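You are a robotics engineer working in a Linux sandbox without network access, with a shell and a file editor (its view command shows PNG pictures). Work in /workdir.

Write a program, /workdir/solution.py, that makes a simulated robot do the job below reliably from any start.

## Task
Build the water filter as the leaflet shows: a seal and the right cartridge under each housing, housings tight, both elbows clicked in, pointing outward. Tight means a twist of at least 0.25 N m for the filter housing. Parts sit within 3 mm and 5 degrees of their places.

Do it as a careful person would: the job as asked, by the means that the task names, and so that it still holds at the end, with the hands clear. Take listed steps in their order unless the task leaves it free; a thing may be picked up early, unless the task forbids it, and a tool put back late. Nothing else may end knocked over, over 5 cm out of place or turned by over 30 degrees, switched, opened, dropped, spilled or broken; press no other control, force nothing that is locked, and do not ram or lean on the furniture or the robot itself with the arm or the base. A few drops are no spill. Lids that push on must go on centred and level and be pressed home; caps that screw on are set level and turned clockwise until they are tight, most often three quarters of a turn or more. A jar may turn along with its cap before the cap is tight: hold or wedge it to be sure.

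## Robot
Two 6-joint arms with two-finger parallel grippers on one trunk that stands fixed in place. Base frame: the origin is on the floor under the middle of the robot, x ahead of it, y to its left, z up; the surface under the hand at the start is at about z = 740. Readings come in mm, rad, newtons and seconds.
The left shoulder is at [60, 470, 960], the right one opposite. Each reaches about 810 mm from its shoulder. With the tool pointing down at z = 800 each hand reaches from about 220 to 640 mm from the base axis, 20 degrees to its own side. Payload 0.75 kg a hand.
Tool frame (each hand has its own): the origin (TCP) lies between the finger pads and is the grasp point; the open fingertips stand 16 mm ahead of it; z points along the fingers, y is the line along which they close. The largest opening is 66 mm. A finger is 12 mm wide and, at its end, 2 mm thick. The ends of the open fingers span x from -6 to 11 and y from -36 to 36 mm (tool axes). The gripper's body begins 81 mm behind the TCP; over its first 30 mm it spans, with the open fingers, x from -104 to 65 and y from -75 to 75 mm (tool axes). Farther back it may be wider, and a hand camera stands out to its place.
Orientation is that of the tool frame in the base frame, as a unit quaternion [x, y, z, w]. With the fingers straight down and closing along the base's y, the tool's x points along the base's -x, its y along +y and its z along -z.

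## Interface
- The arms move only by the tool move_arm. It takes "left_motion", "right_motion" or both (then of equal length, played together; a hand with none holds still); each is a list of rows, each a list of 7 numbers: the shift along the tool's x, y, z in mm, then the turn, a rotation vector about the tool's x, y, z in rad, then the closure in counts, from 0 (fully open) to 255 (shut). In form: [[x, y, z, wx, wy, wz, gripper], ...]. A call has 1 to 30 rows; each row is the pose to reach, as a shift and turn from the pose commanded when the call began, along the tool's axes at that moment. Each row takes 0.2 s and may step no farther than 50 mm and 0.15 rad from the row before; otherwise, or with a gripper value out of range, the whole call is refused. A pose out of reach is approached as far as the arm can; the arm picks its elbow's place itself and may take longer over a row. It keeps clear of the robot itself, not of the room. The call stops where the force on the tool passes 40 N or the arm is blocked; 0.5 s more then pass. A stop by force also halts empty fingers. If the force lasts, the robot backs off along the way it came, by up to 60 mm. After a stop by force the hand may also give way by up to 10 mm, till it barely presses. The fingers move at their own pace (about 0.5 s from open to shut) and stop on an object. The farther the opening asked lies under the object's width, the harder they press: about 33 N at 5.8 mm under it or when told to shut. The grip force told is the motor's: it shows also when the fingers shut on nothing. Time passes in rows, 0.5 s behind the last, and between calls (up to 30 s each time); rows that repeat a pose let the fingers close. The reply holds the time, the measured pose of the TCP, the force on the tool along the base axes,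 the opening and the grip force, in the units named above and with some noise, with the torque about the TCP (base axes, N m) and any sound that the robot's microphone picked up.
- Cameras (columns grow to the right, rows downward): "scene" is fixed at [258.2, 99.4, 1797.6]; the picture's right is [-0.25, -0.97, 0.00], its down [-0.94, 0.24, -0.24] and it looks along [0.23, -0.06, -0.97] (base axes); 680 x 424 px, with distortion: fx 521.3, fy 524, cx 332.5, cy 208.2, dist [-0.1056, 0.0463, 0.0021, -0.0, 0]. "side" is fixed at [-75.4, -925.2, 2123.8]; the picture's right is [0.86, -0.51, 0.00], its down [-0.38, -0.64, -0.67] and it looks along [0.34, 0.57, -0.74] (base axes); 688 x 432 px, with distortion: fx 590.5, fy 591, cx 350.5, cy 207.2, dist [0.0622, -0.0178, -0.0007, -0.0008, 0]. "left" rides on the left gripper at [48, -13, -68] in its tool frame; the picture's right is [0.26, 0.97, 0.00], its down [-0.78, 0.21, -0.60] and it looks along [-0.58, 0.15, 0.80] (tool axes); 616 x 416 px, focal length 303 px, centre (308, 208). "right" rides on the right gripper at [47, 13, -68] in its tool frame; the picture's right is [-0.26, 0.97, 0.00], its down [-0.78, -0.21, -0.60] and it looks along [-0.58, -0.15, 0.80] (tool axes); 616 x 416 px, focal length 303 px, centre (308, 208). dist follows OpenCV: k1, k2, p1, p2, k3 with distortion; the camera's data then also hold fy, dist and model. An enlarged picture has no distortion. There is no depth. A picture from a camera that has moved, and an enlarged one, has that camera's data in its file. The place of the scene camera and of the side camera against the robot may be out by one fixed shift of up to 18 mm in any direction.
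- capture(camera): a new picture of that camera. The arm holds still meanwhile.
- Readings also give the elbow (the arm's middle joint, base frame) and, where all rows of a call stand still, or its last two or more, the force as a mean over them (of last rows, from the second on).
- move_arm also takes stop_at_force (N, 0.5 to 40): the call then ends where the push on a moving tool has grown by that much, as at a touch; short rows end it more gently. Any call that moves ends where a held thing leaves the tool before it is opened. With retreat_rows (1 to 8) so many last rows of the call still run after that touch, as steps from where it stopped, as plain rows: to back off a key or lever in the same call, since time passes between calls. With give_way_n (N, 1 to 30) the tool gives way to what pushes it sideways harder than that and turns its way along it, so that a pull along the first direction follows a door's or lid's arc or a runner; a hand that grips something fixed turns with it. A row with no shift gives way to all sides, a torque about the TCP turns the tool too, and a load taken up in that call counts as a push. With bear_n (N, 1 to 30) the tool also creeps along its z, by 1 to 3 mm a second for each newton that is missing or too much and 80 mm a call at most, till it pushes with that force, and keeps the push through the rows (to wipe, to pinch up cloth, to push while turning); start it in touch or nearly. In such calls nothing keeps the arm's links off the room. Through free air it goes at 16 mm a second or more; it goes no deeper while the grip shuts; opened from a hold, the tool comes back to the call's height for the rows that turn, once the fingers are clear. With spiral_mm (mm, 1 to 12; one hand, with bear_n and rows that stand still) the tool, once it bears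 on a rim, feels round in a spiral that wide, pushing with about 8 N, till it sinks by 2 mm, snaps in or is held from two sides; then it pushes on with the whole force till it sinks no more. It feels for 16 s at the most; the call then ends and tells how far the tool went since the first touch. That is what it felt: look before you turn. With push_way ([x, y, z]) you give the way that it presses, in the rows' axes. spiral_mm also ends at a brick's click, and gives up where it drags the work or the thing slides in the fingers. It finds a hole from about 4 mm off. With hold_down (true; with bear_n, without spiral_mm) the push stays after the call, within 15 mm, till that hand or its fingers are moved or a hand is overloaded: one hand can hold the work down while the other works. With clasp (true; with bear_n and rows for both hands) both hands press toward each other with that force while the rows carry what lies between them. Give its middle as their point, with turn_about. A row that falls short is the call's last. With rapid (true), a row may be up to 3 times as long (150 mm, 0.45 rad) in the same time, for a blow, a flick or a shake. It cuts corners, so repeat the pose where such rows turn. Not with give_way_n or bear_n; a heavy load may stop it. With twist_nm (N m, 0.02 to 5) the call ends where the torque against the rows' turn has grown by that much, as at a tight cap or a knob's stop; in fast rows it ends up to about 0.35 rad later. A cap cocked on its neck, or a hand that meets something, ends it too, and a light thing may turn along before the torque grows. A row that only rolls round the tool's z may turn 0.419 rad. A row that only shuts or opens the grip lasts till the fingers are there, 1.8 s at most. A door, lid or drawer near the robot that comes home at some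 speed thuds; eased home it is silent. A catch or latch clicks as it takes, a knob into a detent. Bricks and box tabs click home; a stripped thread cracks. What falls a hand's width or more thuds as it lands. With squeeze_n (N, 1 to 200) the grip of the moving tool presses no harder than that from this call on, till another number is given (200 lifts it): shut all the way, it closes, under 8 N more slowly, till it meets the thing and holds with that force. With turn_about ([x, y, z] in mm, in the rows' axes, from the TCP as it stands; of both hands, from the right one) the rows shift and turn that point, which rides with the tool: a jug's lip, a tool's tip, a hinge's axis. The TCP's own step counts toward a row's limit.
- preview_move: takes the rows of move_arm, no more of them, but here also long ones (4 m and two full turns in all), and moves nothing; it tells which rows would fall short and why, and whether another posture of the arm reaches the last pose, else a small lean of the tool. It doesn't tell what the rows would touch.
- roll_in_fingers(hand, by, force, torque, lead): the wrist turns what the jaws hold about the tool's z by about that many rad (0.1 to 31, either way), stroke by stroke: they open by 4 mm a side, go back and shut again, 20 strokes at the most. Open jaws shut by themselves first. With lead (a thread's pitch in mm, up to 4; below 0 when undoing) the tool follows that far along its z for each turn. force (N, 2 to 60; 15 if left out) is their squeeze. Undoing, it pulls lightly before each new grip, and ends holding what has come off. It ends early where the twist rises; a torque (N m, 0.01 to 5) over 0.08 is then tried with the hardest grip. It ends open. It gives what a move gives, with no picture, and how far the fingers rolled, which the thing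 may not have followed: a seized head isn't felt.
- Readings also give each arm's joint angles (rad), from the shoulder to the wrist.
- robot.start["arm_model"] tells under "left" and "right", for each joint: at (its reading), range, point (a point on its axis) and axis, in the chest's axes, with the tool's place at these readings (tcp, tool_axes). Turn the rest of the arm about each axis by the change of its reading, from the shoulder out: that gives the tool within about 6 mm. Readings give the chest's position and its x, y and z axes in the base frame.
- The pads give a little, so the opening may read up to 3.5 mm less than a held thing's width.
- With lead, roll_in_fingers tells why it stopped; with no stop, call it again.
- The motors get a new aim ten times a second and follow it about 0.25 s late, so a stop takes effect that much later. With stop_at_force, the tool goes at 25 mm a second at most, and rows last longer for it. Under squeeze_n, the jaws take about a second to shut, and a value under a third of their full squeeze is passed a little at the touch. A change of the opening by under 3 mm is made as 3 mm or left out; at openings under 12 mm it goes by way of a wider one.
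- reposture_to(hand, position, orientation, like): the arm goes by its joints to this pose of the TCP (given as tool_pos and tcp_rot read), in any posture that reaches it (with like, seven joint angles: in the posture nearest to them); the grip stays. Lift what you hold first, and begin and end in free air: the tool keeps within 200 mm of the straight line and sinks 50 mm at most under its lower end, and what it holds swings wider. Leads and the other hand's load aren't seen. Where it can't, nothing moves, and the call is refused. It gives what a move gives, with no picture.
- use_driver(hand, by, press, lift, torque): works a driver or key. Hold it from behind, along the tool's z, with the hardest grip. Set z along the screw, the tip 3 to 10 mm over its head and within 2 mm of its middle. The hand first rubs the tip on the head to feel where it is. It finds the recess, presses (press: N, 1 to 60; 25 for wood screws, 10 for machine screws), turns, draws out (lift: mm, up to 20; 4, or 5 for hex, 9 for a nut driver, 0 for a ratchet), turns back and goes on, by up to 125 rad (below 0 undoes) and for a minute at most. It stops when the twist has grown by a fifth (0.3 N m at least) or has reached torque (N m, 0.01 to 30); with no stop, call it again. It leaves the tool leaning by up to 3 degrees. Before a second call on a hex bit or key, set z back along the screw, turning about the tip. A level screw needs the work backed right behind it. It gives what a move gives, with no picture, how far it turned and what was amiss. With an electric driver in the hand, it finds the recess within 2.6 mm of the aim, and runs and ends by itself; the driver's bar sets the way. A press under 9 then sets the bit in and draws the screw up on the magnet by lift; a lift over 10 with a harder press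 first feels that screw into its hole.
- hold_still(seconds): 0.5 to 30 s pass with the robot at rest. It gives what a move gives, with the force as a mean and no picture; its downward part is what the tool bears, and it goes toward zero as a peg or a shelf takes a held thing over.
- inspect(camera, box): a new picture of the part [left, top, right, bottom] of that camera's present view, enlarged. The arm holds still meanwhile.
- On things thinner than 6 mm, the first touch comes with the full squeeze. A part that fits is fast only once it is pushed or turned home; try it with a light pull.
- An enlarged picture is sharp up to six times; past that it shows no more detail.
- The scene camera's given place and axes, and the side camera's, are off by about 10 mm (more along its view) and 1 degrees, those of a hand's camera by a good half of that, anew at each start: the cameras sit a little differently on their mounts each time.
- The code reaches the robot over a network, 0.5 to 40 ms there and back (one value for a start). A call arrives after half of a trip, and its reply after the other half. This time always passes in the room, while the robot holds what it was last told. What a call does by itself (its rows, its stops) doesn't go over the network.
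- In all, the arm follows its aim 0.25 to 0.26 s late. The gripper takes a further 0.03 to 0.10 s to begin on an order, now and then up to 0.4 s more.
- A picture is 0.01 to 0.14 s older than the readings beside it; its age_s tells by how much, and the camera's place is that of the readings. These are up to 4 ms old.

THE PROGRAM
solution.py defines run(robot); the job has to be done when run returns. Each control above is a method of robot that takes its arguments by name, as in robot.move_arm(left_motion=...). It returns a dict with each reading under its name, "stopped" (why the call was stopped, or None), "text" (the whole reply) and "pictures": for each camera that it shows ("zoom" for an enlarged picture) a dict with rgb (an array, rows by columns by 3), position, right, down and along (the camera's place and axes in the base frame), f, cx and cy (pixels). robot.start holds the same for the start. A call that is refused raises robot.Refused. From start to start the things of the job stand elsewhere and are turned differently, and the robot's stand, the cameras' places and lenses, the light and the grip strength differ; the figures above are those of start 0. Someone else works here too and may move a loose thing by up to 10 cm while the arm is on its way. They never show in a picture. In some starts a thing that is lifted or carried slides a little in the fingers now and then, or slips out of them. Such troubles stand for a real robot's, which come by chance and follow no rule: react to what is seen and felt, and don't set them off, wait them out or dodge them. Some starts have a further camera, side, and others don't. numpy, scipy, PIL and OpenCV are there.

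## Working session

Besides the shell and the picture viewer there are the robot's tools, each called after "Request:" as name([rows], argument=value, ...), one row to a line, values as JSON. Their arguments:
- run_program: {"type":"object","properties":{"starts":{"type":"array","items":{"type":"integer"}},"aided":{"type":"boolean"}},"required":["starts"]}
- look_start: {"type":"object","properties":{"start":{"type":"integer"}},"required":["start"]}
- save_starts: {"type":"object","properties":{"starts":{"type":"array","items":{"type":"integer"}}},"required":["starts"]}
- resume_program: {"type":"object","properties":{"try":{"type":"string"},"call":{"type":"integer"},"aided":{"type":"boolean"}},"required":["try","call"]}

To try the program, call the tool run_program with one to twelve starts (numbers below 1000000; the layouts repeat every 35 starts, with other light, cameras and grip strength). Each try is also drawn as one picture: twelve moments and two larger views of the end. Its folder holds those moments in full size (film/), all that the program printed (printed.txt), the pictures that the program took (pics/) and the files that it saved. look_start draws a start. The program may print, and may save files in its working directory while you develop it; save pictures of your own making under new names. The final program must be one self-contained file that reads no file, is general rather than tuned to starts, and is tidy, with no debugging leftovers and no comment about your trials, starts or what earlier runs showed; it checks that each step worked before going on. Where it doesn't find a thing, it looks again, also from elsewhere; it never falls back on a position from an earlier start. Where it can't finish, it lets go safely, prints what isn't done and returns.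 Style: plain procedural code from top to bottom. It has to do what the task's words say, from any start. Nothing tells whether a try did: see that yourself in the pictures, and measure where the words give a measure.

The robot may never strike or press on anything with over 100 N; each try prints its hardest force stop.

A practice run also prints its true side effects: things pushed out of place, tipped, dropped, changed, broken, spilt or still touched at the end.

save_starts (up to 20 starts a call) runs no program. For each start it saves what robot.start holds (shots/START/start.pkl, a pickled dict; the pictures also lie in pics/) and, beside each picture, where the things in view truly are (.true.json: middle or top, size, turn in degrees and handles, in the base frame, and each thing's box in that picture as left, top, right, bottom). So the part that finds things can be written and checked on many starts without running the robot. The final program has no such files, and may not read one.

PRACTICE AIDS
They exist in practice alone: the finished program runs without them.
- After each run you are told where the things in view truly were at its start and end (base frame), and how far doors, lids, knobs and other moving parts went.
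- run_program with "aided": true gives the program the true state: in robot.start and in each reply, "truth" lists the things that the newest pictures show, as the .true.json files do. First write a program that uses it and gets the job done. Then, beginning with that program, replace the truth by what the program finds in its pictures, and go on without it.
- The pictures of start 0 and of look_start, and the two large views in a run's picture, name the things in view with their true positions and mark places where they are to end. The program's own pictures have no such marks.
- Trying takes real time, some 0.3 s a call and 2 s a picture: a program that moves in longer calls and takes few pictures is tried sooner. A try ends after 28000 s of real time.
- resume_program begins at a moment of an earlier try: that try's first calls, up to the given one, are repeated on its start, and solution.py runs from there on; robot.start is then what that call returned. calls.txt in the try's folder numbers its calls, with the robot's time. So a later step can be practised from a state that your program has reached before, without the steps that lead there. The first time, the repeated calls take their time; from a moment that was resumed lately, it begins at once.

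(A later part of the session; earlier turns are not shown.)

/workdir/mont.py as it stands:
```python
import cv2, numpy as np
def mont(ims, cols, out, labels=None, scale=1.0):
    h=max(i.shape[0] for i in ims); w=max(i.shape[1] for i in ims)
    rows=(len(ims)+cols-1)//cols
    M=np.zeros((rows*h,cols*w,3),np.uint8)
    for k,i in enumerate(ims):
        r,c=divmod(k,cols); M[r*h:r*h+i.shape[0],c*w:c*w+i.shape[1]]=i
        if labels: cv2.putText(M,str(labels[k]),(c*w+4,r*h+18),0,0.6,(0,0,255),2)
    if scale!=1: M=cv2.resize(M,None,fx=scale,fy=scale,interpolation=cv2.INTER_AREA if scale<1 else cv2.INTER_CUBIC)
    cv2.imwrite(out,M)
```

```bash
cd /workdir; cat runs/012_start0/log.txt | cut -c1-220
```

```text
   # 1 None ["left joints allow a turn about the tool's z of: [2.967, -2.967]"]
   # 2 None ["right joints allow a turn about the tool's z of: [2.967, -2.967]"]
   # 7 None ["left joints allow a turn about the tool's z of: [2.967, -2.967]"]
   # 9 None ["left joints allow a turn about the tool's z of: [4.887, -1.222]"]
   # 11 None ["left joints allow a turn about the tool's z of: [2.269, -3.84]"]
   # 12 None ["left joints allow a turn about the tool's z of: [1.222, -4.887]"]
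   # 14 None ["left joints allow a turn about the tool's z of: [1.047, -4.887]"]
   # 16 None ["left joints allow a turn about the tool's z of: [3.84, -2.269]"]
   # 17 None ["left joints allow a turn about the tool's z of: [5.934, -0.175]"]
   # 19 None ["left joints allow a turn about the tool's z of: [5.061, -1.047]"]
   # 20 None ["left joints allow a turn about the tool's z of: [4.887, -1.047]"]
   # 22 None ["left joints allow a turn about the tool's z of: [3.142, -2.793]"]
   # 23 None ["left joints allow a turn about the tool's z of: [2.967, -2.967]"]
   # 24 None ["right joints allow a turn about the tool's z of: [2.967, -2.967]"]
   # 26 None ["right joints allow a turn about the tool's z of: [4.887, -1.047]"]
   # 28 None ["right joints allow a turn about the tool's z of: [5.061, -1.047]"]
   # 30 None ["right joints allow a turn about the tool's z of: [1.047, -4.887]"]
   # 32 None ["right joints allow a turn about the tool's z of: [1.222, -4.712]"]
   # 34 None ["right joints allow a turn about the tool's z of: [1.396, -4.538]"]
   # 35 None ["right joints allow a turn about the tool's z of: [1.745, -4.363]"]
   # 37 None ["right joints allow a turn about the tool's z of: [2.967, -2.967]"]
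man [478.52   1.15 780.  ]
== state cal at call 37
plan c37 t108 seal [ 605.98 -216.08  758.86] lean 0 right tilt 40 w 56.6 roll False cost 6.9 to [478.57  86.15 780.  ] final True
   # 38 None ["right joints allow a turn about the tool's z of: [1.745, -4.363]"]
   # 39 None ["right joints allow a turn about the tool's z of: [1.571, -4.538]"]
  fit1 c40 seal share 1.00 n 128 moved [ 1.19 -1.73  2.1 ] [ 0. -0. -0.] lean 0.0 | est [ 607.17 -217.81  760.95] true-est [ 0.83 -0.19 -0.95] tilt 0 yaw -101.0
   # 41 None ["right joints allow a turn about the tool's z of: [1.571, -4.538]"]
      err [ 1.07  0.14  0.6  -0.04 -0.15 -0.2 ] [-1.  1. -1.  1. -1. -1.]
   # 42 None ["right joints allow a turn about the tool's z of: [1.571, -4.538]"]
  settle c42 True [-0.02  0.19 -0.33 -0.16 -0.15  0.29]
   # 43 None ["right joints allow a turn about the tool's z of: [1.571, -4.538]"]
      err [ 0.87 -1.85 -0.82 -0.17 -0.17  0.29] [-1.  1. -1. -1. -1.  1.]
   # 44 None ["right joints allow a turn about the tool's z of: [1.571, -4.538]"]
      err [-1.74 -0.35 -0.84 -0.09  0.32 -0.2 ] [-1.  1. -1. -1. -1.  1.]
   # 45 None ["right joints allow a turn about the tool's z of: [1.571, -4.538]"]
      err [ 2.48  0.85  1.05  0.17  0.1  -0.37] [-1.  1. -1.  1. -1. -1.]
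   # 46 None ["right joints allow a turn about the tool's z of: [1.571, -4.363]"]
      err [-0.33  1.27 -0.83 -0.13  0.09  0.07] [-1.  1. -1.  1.  1. -1.]
   # 47 None ["right joints allow a turn about the tool's z of: [1.571, -4.363]"]
      err [-0.09 -1.06 -0.49 -0.03  0.08 -0.03] [-1.  1. -1.  1.  1. -1.]
  glide c47 short 0.4 [-0.09 -1.06 -0.49 -0.03  0.08 -0.03] trim [-3.  6. -9.  7.  3. -8.]
   # 48 None ["right joints allow a turn about the tool's z of: [1.571, -4.363]"]
  opening c48 54.0 -> 54.3 1.1
   # 49 None ["right joints allow a turn about the tool's z of: [1.745, -4.363]"]
 pick c49 held
  fit2 c50 seal share 0.20 n 25 moved [-4.71  0.27 -7.68] [ 1.2 24.8  0.3] lean 25.6 | est [ 601.13 -217.6   780.87] true-est [ 11.87  -0.4  -20.87] tilt 0 yaw -106.0
```

```bash
cd /workdir && wc -l src/*.py && cat solution.py && cat hooks.py && cat dv.py
```

```text
  114 src/10_geom.py
  195 src/20_arm.py
  272 src/30_vision.py
   35 src/35_pictures.py
  167 src/40_things.py
  144 src/50_room.py
  133 src/60_calibration.py
   47 src/65_survey.py
  159 src/70_grasps.py
  119 src/80_handling.py
 1385 total
import sys; sys.path.insert(0,'/workdir')
import hooks,dv
hooks.install()
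from hooks import *
from dv import *
def move(job,thing,goal):
    for k in range(4):
        leg=plan(job,thing,goal)
        if pick(job,thing,leg)!='held': continue
        place=bring_over(job,leg.arm,leg.grasp,leg.goal)
        assert place is not None
        lower(job,leg.arm,place,leg.goal.rise); let_go(job,leg.arm,leg.grasp); thing.T=shifted(place,-leg.goal.drop*UP)
        look_at(job,leg.arm,thing)
        if leg.goal.final: return
def run(robot):
    LIMIT[0]=400; robot=Proxy(robot); job=prepare(robot); save(job,'cal'); M=job.manifold.T; VERB[0]=True
    seals=[p for p in job.parts if p.kind is SEAL]
    for t,y,w in zip(seals,(85,0,-85),(54,55,52)):
        dv.SEALW=w; move(job,t,make_goal(M@pose([0,y,0]),42,2.5)); VERB[0]=False
    save(job,'seals')
    for k,y in list(zip(CARTRIDGES,(85,0,-85)))[::-1]:
        move(job,[p for p in job.parts if p.kind is k][0],make_goal(M@pose([0,y,12]),32))
    save(job,'cart')
"""dev instrumentation: logs calls, draws fits; save/restore job state for resume_program"""
from dv import *
import dv,time,os
N=dict(calls=0,pic=0); LIMIT=[1500]; TRUTH=[None]
def L(*a):
    with open('log.txt','a') as f: print(*a,file=f)
def tilt(T): return np.degrees(lean(T))
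class Proxy:
    def __init__(s,r): s.r=r; s.start=r.start; s.Refused=r.Refused; s.t=0
    def __getattr__(s,n):
        f=getattr(s.r,n)
        def g(**k):
            N['calls']+=1; assert N['calls']<LIMIT[0]
            r=f(**k); s.t=r.get('time_s',s.t); s.last=r
            if r.get('truth'): TRUTH[0]=r['truth']
            if n=='move_arm':
                extra=[l for l in r['text'].split('\n') if not l.startswith(('left_','right_','chest','time_s')) and l.strip()]
                if extra or r['stopped']: L('   #',N['calls'],r['stopped'],extra)
            return r
        return g
def near_truth(kind,T):
    if not TRUTH[0]: return ''
    c={'seal':[0,0,2],'housing':[0,0,71]}.get(kind.name,[8,0,6.15] if 'elbow' in kind.name else [0,0,51]); p=apply(T,c)
    tt=[t for t in TRUTH[0] if kind.name in t['name']]
    if not tt: return ''
    t=min(tt,key=lambda t:norm(np.array(t['centre'])-p)); return f"| est {p} true-est {np.array(t['centre'])-p} tilt {t['tilt']} yaw {t['yaw']}"
def wrapf(name,after):
    f=getattr(dv,name)
    def g(*a,**k):
        r=f(*a,**k); after(r,*a,**k); return r
    setattr(dv,name,g)
def _fit(r,view,kind,poses,moves,prior,cov):
    N['pic']+=1; im=draw(view,prior,kind.model,col=(0,0,255)); im=draw(view,r.T,kind.model,im)
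    cv2.putText(im,f"{N['pic']} c{N['calls']} {kind.name} {r.share:.2f} {r.count}",(4,16),0,.55,(0,255,255),2); cv2.imwrite(f"fit{N['pic']:03d}.jpg",im)
    pickle.dump((Record(**{**vars(view),'rgb':view.rgb.astype(np.uint8),'channels':{},'hidden':None if view.hidden is None else view.hidden.astype(np.float16)}),kind.name,poses,moves,prior,cov,r),open(f"fit{N['pic']:03d}.pkl",'wb'))
    d=difference(r.T,prior); L(f"  fit{N['pic']} c{N['calls']} {kind.name} share {r.share:.2f} n {r.count} moved",apply(r.T,kind.middle)-apply(prior,kind.middle),np.degrees(d[3:]).round(1),'lean %.1f'%tilt(r.T),near_truth(kind,r.T))
VERB=[False]
def install():
    wrapf('fit_near',_fit)
    wrapf('settle',lambda r,job,arm,goal,*a,**k:L(f"  settle c{N['calls']}",r,difference(goal,tool(arm))*[1,1,1,57,57,57]))
    wrapf('glide',lambda r,job,arm,s,goal,*a,**k:L(f"  glide c{N['calls']} short %.1f"%r,difference(goal,tool(arm))*[1,1,1,57,57,57],'trim',(arm.trim*1e3).round(0)))
    wrapf('correct',lambda r,arm,goal:VERB[0] and L("      err",difference(goal,tool(arm))*[1,1,1,57,57,57],arm.way))
    wrapf('set_opening',lambda r,job,arm,w,**k:L(f"  opening c{N['calls']} {w:.1f} ->",arm.width,job.robot.last[arm.hand+'_grasp_force']))
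    wrapf('travel',lambda r,job,arm,g:r or L('  TRAVEL FAILED',arm.hand,g))
    wrapf('plan',lambda r,job,t,g:L(f"plan c{N['calls']} t{job.robot.t:.0f}",t.kind.name,middle(t),'lean %.0f'%tilt(t.T),r and f"{r.arm.hand} tilt {np.degrees(np.arccos(-r.grasp.T[2,2])):.0f} w {r.grasp.width} roll {r.grasp.T[2,0]>0} cost {r.cost:.1f} to {r.goal.T[:3,3]} final {r.goal.final}"))
    wrapf('pick',lambda r,*a:L(f" pick c{N['calls']}",r))
KINDS={k.name:k for k in PARTS+[BASE,BOARD,LEAFLET]}
def save(job,tag):
    r,job.robot,job.last=job.robot,None,None
    for t in job.parts+job.fixtures: t.kind=t.kind.name
    pickle.dump((job,r.start),open(f'state_{tag}.pkl','wb')); job.robot=r
    for t in job.parts+job.fixtures: t.kind=KINDS[t.kind]
    L(f"== state {tag} at call {N['calls']}")
def restore(robot,f):
    job,start=pickle.load(open(f,'rb')); job.robot=robot; robot.start=start
    for t in job.parts+job.fixtures: t.kind=KINDS[t.kind]
    return job
def prepare(robot):
    job=make_job(robot)
    for arm in job.arms.values(): follow(job,arm,[joints(arm)-[0,.25,0,0,0,0],parked(arm.hand)])
    v=table_view(job); pickle.dump(Record(**{**vars(v),'rgb':v.rgb.astype(np.uint8)}),open('tv.pkl','wb'))
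    assert find_manifold(job,v); search(job,v,job.fixtures[1:]+job.parts)
    for arm in job.arms.values():
        assert calibrate_arm(job,arm); park(job,arm)
    L('man',job.manifold.T[:3,3]); return job
def snap(job,point,mm,name,cam='scene'):
    v=as_view(job.robot.start['pictures'][cam],job.scene if cam=='scene' else None); u=project(v,np.array(point,float)); w=mm*v.f[0]/norm(v.T[:3,3]-point)
    z=enlarge(job,cam,np.r_[u-[w,.62*w],u+[w,.62*w]],v.T); cv2.imwrite(name+'.jpg',bgr(z)); return z
import sys,glob,pickle,json; sys.path.insert(0,'/workdir')
for _f in sorted(glob.glob('/workdir/src/*.py')): exec(compile(open(_f).read(),_f,'exec'))
from mont import mont
np.set_printoptions(precision=2,suppress=True,linewidth=200)
def bgr(v,z=1): return cv2.resize(np.ascontiguousarray(np.clip(v.rgb,0,255)[:,:,::-1]).astype(np.uint8),None,fx=z,fy=z,interpolation=cv2.INTER_CUBIC)
def draw(v,T,model,im=None,col=(0,255,0),z=1):
    if im is None: im=bgr(v,z)
    _,n,u=outline(v,inv(v.T)@T,model)
    for p in u: cv2.circle(im,tuple(np.round(((p+.5)*z-.5)*16).astype(int)),12,col,-1,cv2.LINE_AA,4)
    return im
def loadpic(f):
    p=json.load(open(f[:-4]+'.json')); p['rgb']=cv2.imread(f)[:,:,::-1]; return p
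```

```bash
cd /workdir && cat src/10_geom.py src/20_arm.py
```

```text
"""Builds the water filter: seals, cartridges, housings and elbows, in the leaflet's order.

Lengths are in mm, angles in rad, poses are 4 x 4 matrices in the base frame. The fixed
manifold serves as the target against which the arms and the cameras are calibrated.
"""
from types import SimpleNamespace as Record

import cv2
import numpy as np
from scipy.spatial.transform import Rotation

# ---------------------------------------------------------------- geometry

UP = np.array([0.0, 0.0, 1.0])


def norm(v):
    return np.linalg.norm(v, axis=-1)


def unit(v):
    v = np.asarray(v, float)
    return v / (norm(v)[..., None] + 1e-12)


def wrap(angle, period=2 * np.pi):
    return (angle + period / 2) % period - period / 2


def rot(vector):
    return cv2.Rodrigues(np.array(vector, float))[0]


def rotvec(R):
    return Rotation.from_matrix(R).as_rotvec()


def spin(axis, angle):
    """Turn(s) about the x (0), y (1) or z (2) axis."""
    angle = np.asarray(angle, float)
    R = np.zeros(angle.shape + (3, 3))
    i, j = (axis + 1) % 3, (axis + 2) % 3
    R[..., axis, axis] = 1
    R[..., i, i] = R[..., j, j] = np.cos(angle)
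    R[..., j, i] = np.sin(angle)
    R[..., i, j] = -np.sin(angle)
    return R


def pose(place=(0, 0, 0), R=np.eye(3)):
    place = np.asarray(place, float)
    T = np.zeros(np.broadcast_shapes(place.shape[:-1], R.shape[:-2]) + (4, 4))
    T[..., :3, :3], T[..., :3, 3], T[..., 3, 3] = R, place, 1
    return T


def inv(T):
    return np.linalg.inv(T)


def twist(x):
    return pose(x[:3], rot(x[3:]))


def untwist(T):
    return np.r_[T[:3, 3], rotvec(T[:3, :3])]


def apply(T, points):
    points = np.asarray(points, float)
    if T.ndim == 2:
        return points @ T[:3, :3].T + T[:3, 3]
    return points @ np.swapaxes(T[..., :3, :3], -1, -2) + T[..., None, :3, 3]


def shifted(T, step):
    T = T.copy()
    T[..., :3, 3] += step
    return T


def turned(T, R, centre):
    """T turned by R about a point."""
    return pose(centre - R @ centre, R) @ T


def align(a, b):
    """The smallest turn that takes direction a to direction b."""
    axis = np.cross(unit(a), unit(b))
    return rot(unit(axis) * np.arctan2(norm(axis), unit(a) @ unit(b)))


def heading(v):
    return np.arctan2(v[..., 1], v[..., 0])


def lean(T):
    """Angle of a pose's z axis from the vertical."""
    return np.arccos(np.clip(T[..., 2, 2], -1, 1))


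def circle(radius, z, n=32):
    a = np.arange(n) * 2 * np.pi / n
    return np.stack([radius * np.cos(a), radius * np.sin(a), np.full(n, float(z))], 1)


def lathe(*profile, n=32):
    """Corner points of a convex body of revolution; the profile lists (radius, z)."""
    return np.concatenate([circle(r, z, n) for r, z in profile])


def cuboid(low, high):
    return np.array([[x, y, z] for x in (low[0], high[0]) for y in (low[1], high[1])
                     for z in (low[2], high[2])], float)


# ---------------------------------------------------------------- arm model

SIDE = {"left": -1.0, "right": 1.0}
UPPER, FORE, HAND, CRANK = 305.853, 300.0, 199.744, 0.19595
JOINT_LOW = np.array([-2.9, -1.7, 0.45, -2.9, 0.33, -2.9])
JOINT_HIGH = np.array([2.9, 1.15, 2.9, 2.9, 2.08, 2.9])
GIVE = np.array([5.0, 2.6, 2.6, 17.0, 11.0, 30.0]) * 1e-3    # rad per N m
FRICTION = np.array([3.6, 8.5, 6.5, 1.5, 1.2, 4.5]) * 1e-3  # rad that a joint trails by
OPEN = 66.0
DOWN = np.diag([-1.0, 1.0, -1.0])


def shoulder(hand):
    return np.array([60.0, -470.0 * SIDE[hand], 960.0])


def chain(hand, q):
    """Tool pose, elbow, wrist centre and joint axes at the joint angles q."""
    s = SIDE[hand]
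    waist = spin(2, s * q[..., 0])
    elbow = shoulder(hand) + UPPER * (waist @ spin(1, q[..., 1] + CRANK))[..., 2]
    forearm = waist @ spin(1, q[..., 1] + q[..., 2] - np.pi / 2)
    wrist = elbow + FORE * forearm[..., 0]
    rolled = forearm @ spin(0, s * q[..., 3])
    R = rolled @ spin(1, q[..., 4]) @ spin(0, s * q[..., 5]) @ spin(1, np.pi / 2)
    axes = np.stack([s * waist[..., 2], waist[..., 1], waist[..., 1], s * forearm[..., 0],
                     rolled[..., 1], s * R[..., 2]], -2)
    return pose(wrist + HAND * R[..., 2], R), elbow, wrist, axes


def forward(hand, q):
    return chain(hand, q)[0]


def inverse(hand, T):
    """Joint angles for tool poses; a pose out of reach gives a straight arm."""
    s = SIDE[hand]
    wrist = T[..., :3, 3] - HAND * T[..., :3, 2] - shoulder(hand)
    bend = np.arccos(np.clip((norm(wrist) ** 2 - UPPER ** 2 - FORE ** 2) / (2 * UPPER * FORE), -1, 1))
    raised = np.arctan2(norm(wrist[..., :2]), wrist[..., 2])
    q2 = raised - np.arctan2(FORE * np.sin(bend), UPPER + FORE * np.cos(bend)) - CRANK
    q3 = bend + CRANK
    forearm = spin(2, heading(wrist)) @ spin(1, q2 + q3 - np.pi / 2)
    M = np.swapaxes(forearm, -1, -2) @ T[..., :3, :3] @ spin(1, -np.pi / 2)
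    return np.stack([s * heading(wrist), q2, q3, s * np.arctan2(M[..., 1, 0], -M[..., 2, 0]),
                     np.arccos(np.clip(M[..., 0, 0], -1, 1)), s * np.arctan2(M[..., 0, 1], M[..., 0, 2])], -1)


def slack(q):
    """How far the joints are from their nearest limit."""
    return np.minimum(q - JOINT_LOW, JOINT_HIGH - q).min(-1)


def jacobian(hand, q):
    T, elbow, wrist, axes = chain(hand, q)
    pivots = np.array([shoulder(hand), shoulder(hand), elbow, wrist, wrist, wrist])
    return np.vstack([np.cross(axes, T[:3, 3] - pivots).T, axes.T])


def weight_torque(hand, q):
    """Torque of the arm's own weight on each joint."""
    T, elbow, wrist, axes = chain(hand, q)
    base = shoulder(hand)
    masses = [(1, base + 0.7 * (elbow - base), 0.8), (2, elbow + 0.35 * (wrist - elbow), 0.35),
              (3, elbow + 0.85 * (wrist - elbow), 0.45), (4, wrist + 47 * T[:3, 2], 0.15),
              (5, apply(T, [-15, 0, -120]), 0.7)]
    pivots = [base, base, elbow, wrist, wrist, wrist]
    return np.array([axes[i] @ np.cross(sum(kg * (p - pivots[i]) for k, p, kg in masses if k >= i), -9.81e-3 * UP)
                     for i in range(6)])


def tool_axes(tilt, azimuth, roll=0.0):
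    """Fingers down, tilted toward the azimuth; without roll the camera is on the lower side."""
    return spin(2, azimuth) @ spin(1, -np.asarray(tilt)) @ DOWN @ spin(2, roll)


def difference(A, B):
    """Shift and turn from pose B to pose A, in base axes."""
    return np.r_[A[:3, 3] - B[:3, 3], rotvec(A[:3, :3] @ B[:3, :3].T)]


# ---------------------------------------------------------------- arm control

def read_arm(arm, reply):
    """Takes over a reply's readings; joint angles and tool pose are merged into one estimate."""
    q = np.array(reply[arm.hand + "_joint angles"])[[0, 1, 3, 4, 5, 6]]
    T = pose(reply[arm.hand + "_tool_pos"], Rotation.from_quat(reply[arm.hand + "_tcp_rot"]).as_matrix())
    weight = 1 / np.repeat([0.15, 0.0015], 3)
    A = np.vstack([jacobian(arm.hand, q) * weight[:, None], np.eye(6) / 0.0007])
    b = np.r_[difference(T, forward(arm.hand, q)) * weight, np.zeros(6)]
    arm.read = q + np.linalg.lstsq(A, b, rcond=None)[0]
    arm.width = reply[arm.hand + "_gripper_width"]


def make_arm(hand, start):
    arm = Record(hand=hand, offsets=np.zeros(6), way=np.zeros(6), trim=np.zeros(6), closure=0, held=None,
                 hold=None, mount=None, fingers=None)
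    read_arm(arm, start)
    arm.aim = forward(hand, arm.read - GIVE * weight_torque(hand, arm.read))
    return arm


def joints(arm):
    return arm.read + arm.offsets


def tool(arm):
    return forward(arm.hand, joints(arm))


def send(job, arm, aims, **options):
    """Plays commanded poses as rows; returns the reply."""
    rows = [[float(x) for x in untwist(inv(arm.aim) @ T)] + [arm.closure] for T in aims]
    reply = job.robot.move_arm(**{arm.hand + "_motion": rows}, **options)
    for each in job.arms.values():
        read_arm(each, reply)
    arm.aim = aims[-1]
    if reply["stopped"]:
        arm.aim, arm.way, arm.trim = forward(arm.hand, arm.read), np.zeros(6), np.zeros(6)
    return reply


def follow(job, arm, path, pace=1.0, rest=1, **options):
    """Leads the joints through the path's postures, allowing for sag and friction.

    Returns why the move was stopped, or None.
    """
    orders, before = [inverse(arm.hand, arm.aim)], joints(arm)
    for q in path:
        arm.way = np.where(np.abs(q - before) > 0.0008, np.sign(q - before), arm.way)
        order = q - arm.offsets - GIVE * weight_torque(arm.hand, q) + FRICTION * arm.way + arm.trim
        order[2] = max(order[2], CRANK + 0.03)
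        probes = forward(arm.hand, np.linspace(orders[-1], order, 9))
        steps = np.abs([difference(b, a) for a, b in zip(probes, probes[1:])])
        count = int(8 * max(norm(steps[:, :3]).max() / 44, norm(steps[:, 3:]).max() / 0.135) / pace) + 1
        orders += list(np.linspace(orders[-1], order, count + 1)[1:])
        before = q
    aims = list(forward(arm.hand, np.array(orders[1:])))
    for k in range(0, len(aims), 20):
        last = k + 20 >= len(aims)
        stopped = send(job, arm, aims[k:k + 20] + aims[-1:] * (rest * last), **options)["stopped"]
        if stopped:
            return stopped
    return None


def correct(arm, goal):
    """Folds what the tool is off its goal into the arm's trim."""
    error = difference(goal, tool(arm)) * np.repeat([0.8, 0.4], 3)
    J = jacobian(arm.hand, joints(arm)) * np.repeat([1.0, 150.0], 3)[:, None]
    step = np.linalg.solve(J.T @ J + 15.0 ** 2 * np.eye(6), J.T @ (error * np.repeat([1.0, 150.0], 3)))
    arm.trim = np.clip(arm.trim + step, -0.025, 0.025)


def settle(job, arm, goal, tolerance=0.7, tries=5):
    """Brings the tool to a pose nearby, in free air; tells whether it got there."""
    for _ in range(tries):
        if follow(job, arm, [inverse(arm.hand, goal)], pace=0.4):
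            return False
        error = difference(goal, tool(arm))
        if norm(error[:3]) < tolerance and norm(error[3:]) < 0.012:
            return True
        correct(arm, goal)
    return norm(error[:3]) < 3


def glide(job, arm, start, goal, step, stall=4.0):
    """Goes the straight line from start to goal, step by step, and keeps the tool on it.

    It ends early where the tool stays behind by stall mm more than it did: it has met something.
    Returns by how much the tool is short of the goal.
    """
    change = difference(goal, start)
    way, count = unit(change[:3]), int(np.ceil(norm(change[:3]) / step))
    behind = 0.0
    for t in np.arange(1, count + 1) / count:
        T = pose(start[:3, 3] + t * change[:3], rot(t * change[3:]) @ start[:3, :3])
        stopped = follow(job, arm, [inverse(arm.hand, T)], pace=0.3)
        behind = 0.7 * behind + way @ difference(T, tool(arm))[:3]
        if stopped or behind > stall:
            break
        correct(arm, T)
    return way @ difference(goal, tool(arm))[:3]


def closure_for(width):
    return int(np.clip(round(255 * (1 - width / OPEN)), 0, 255))


def set_opening(job, arm, width, **options):
    """Moves the fingers to this opening while the arm stands still."""
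    arm.closure = closure_for(width)
    send(job, arm, [arm.aim] * 3, **options)
```

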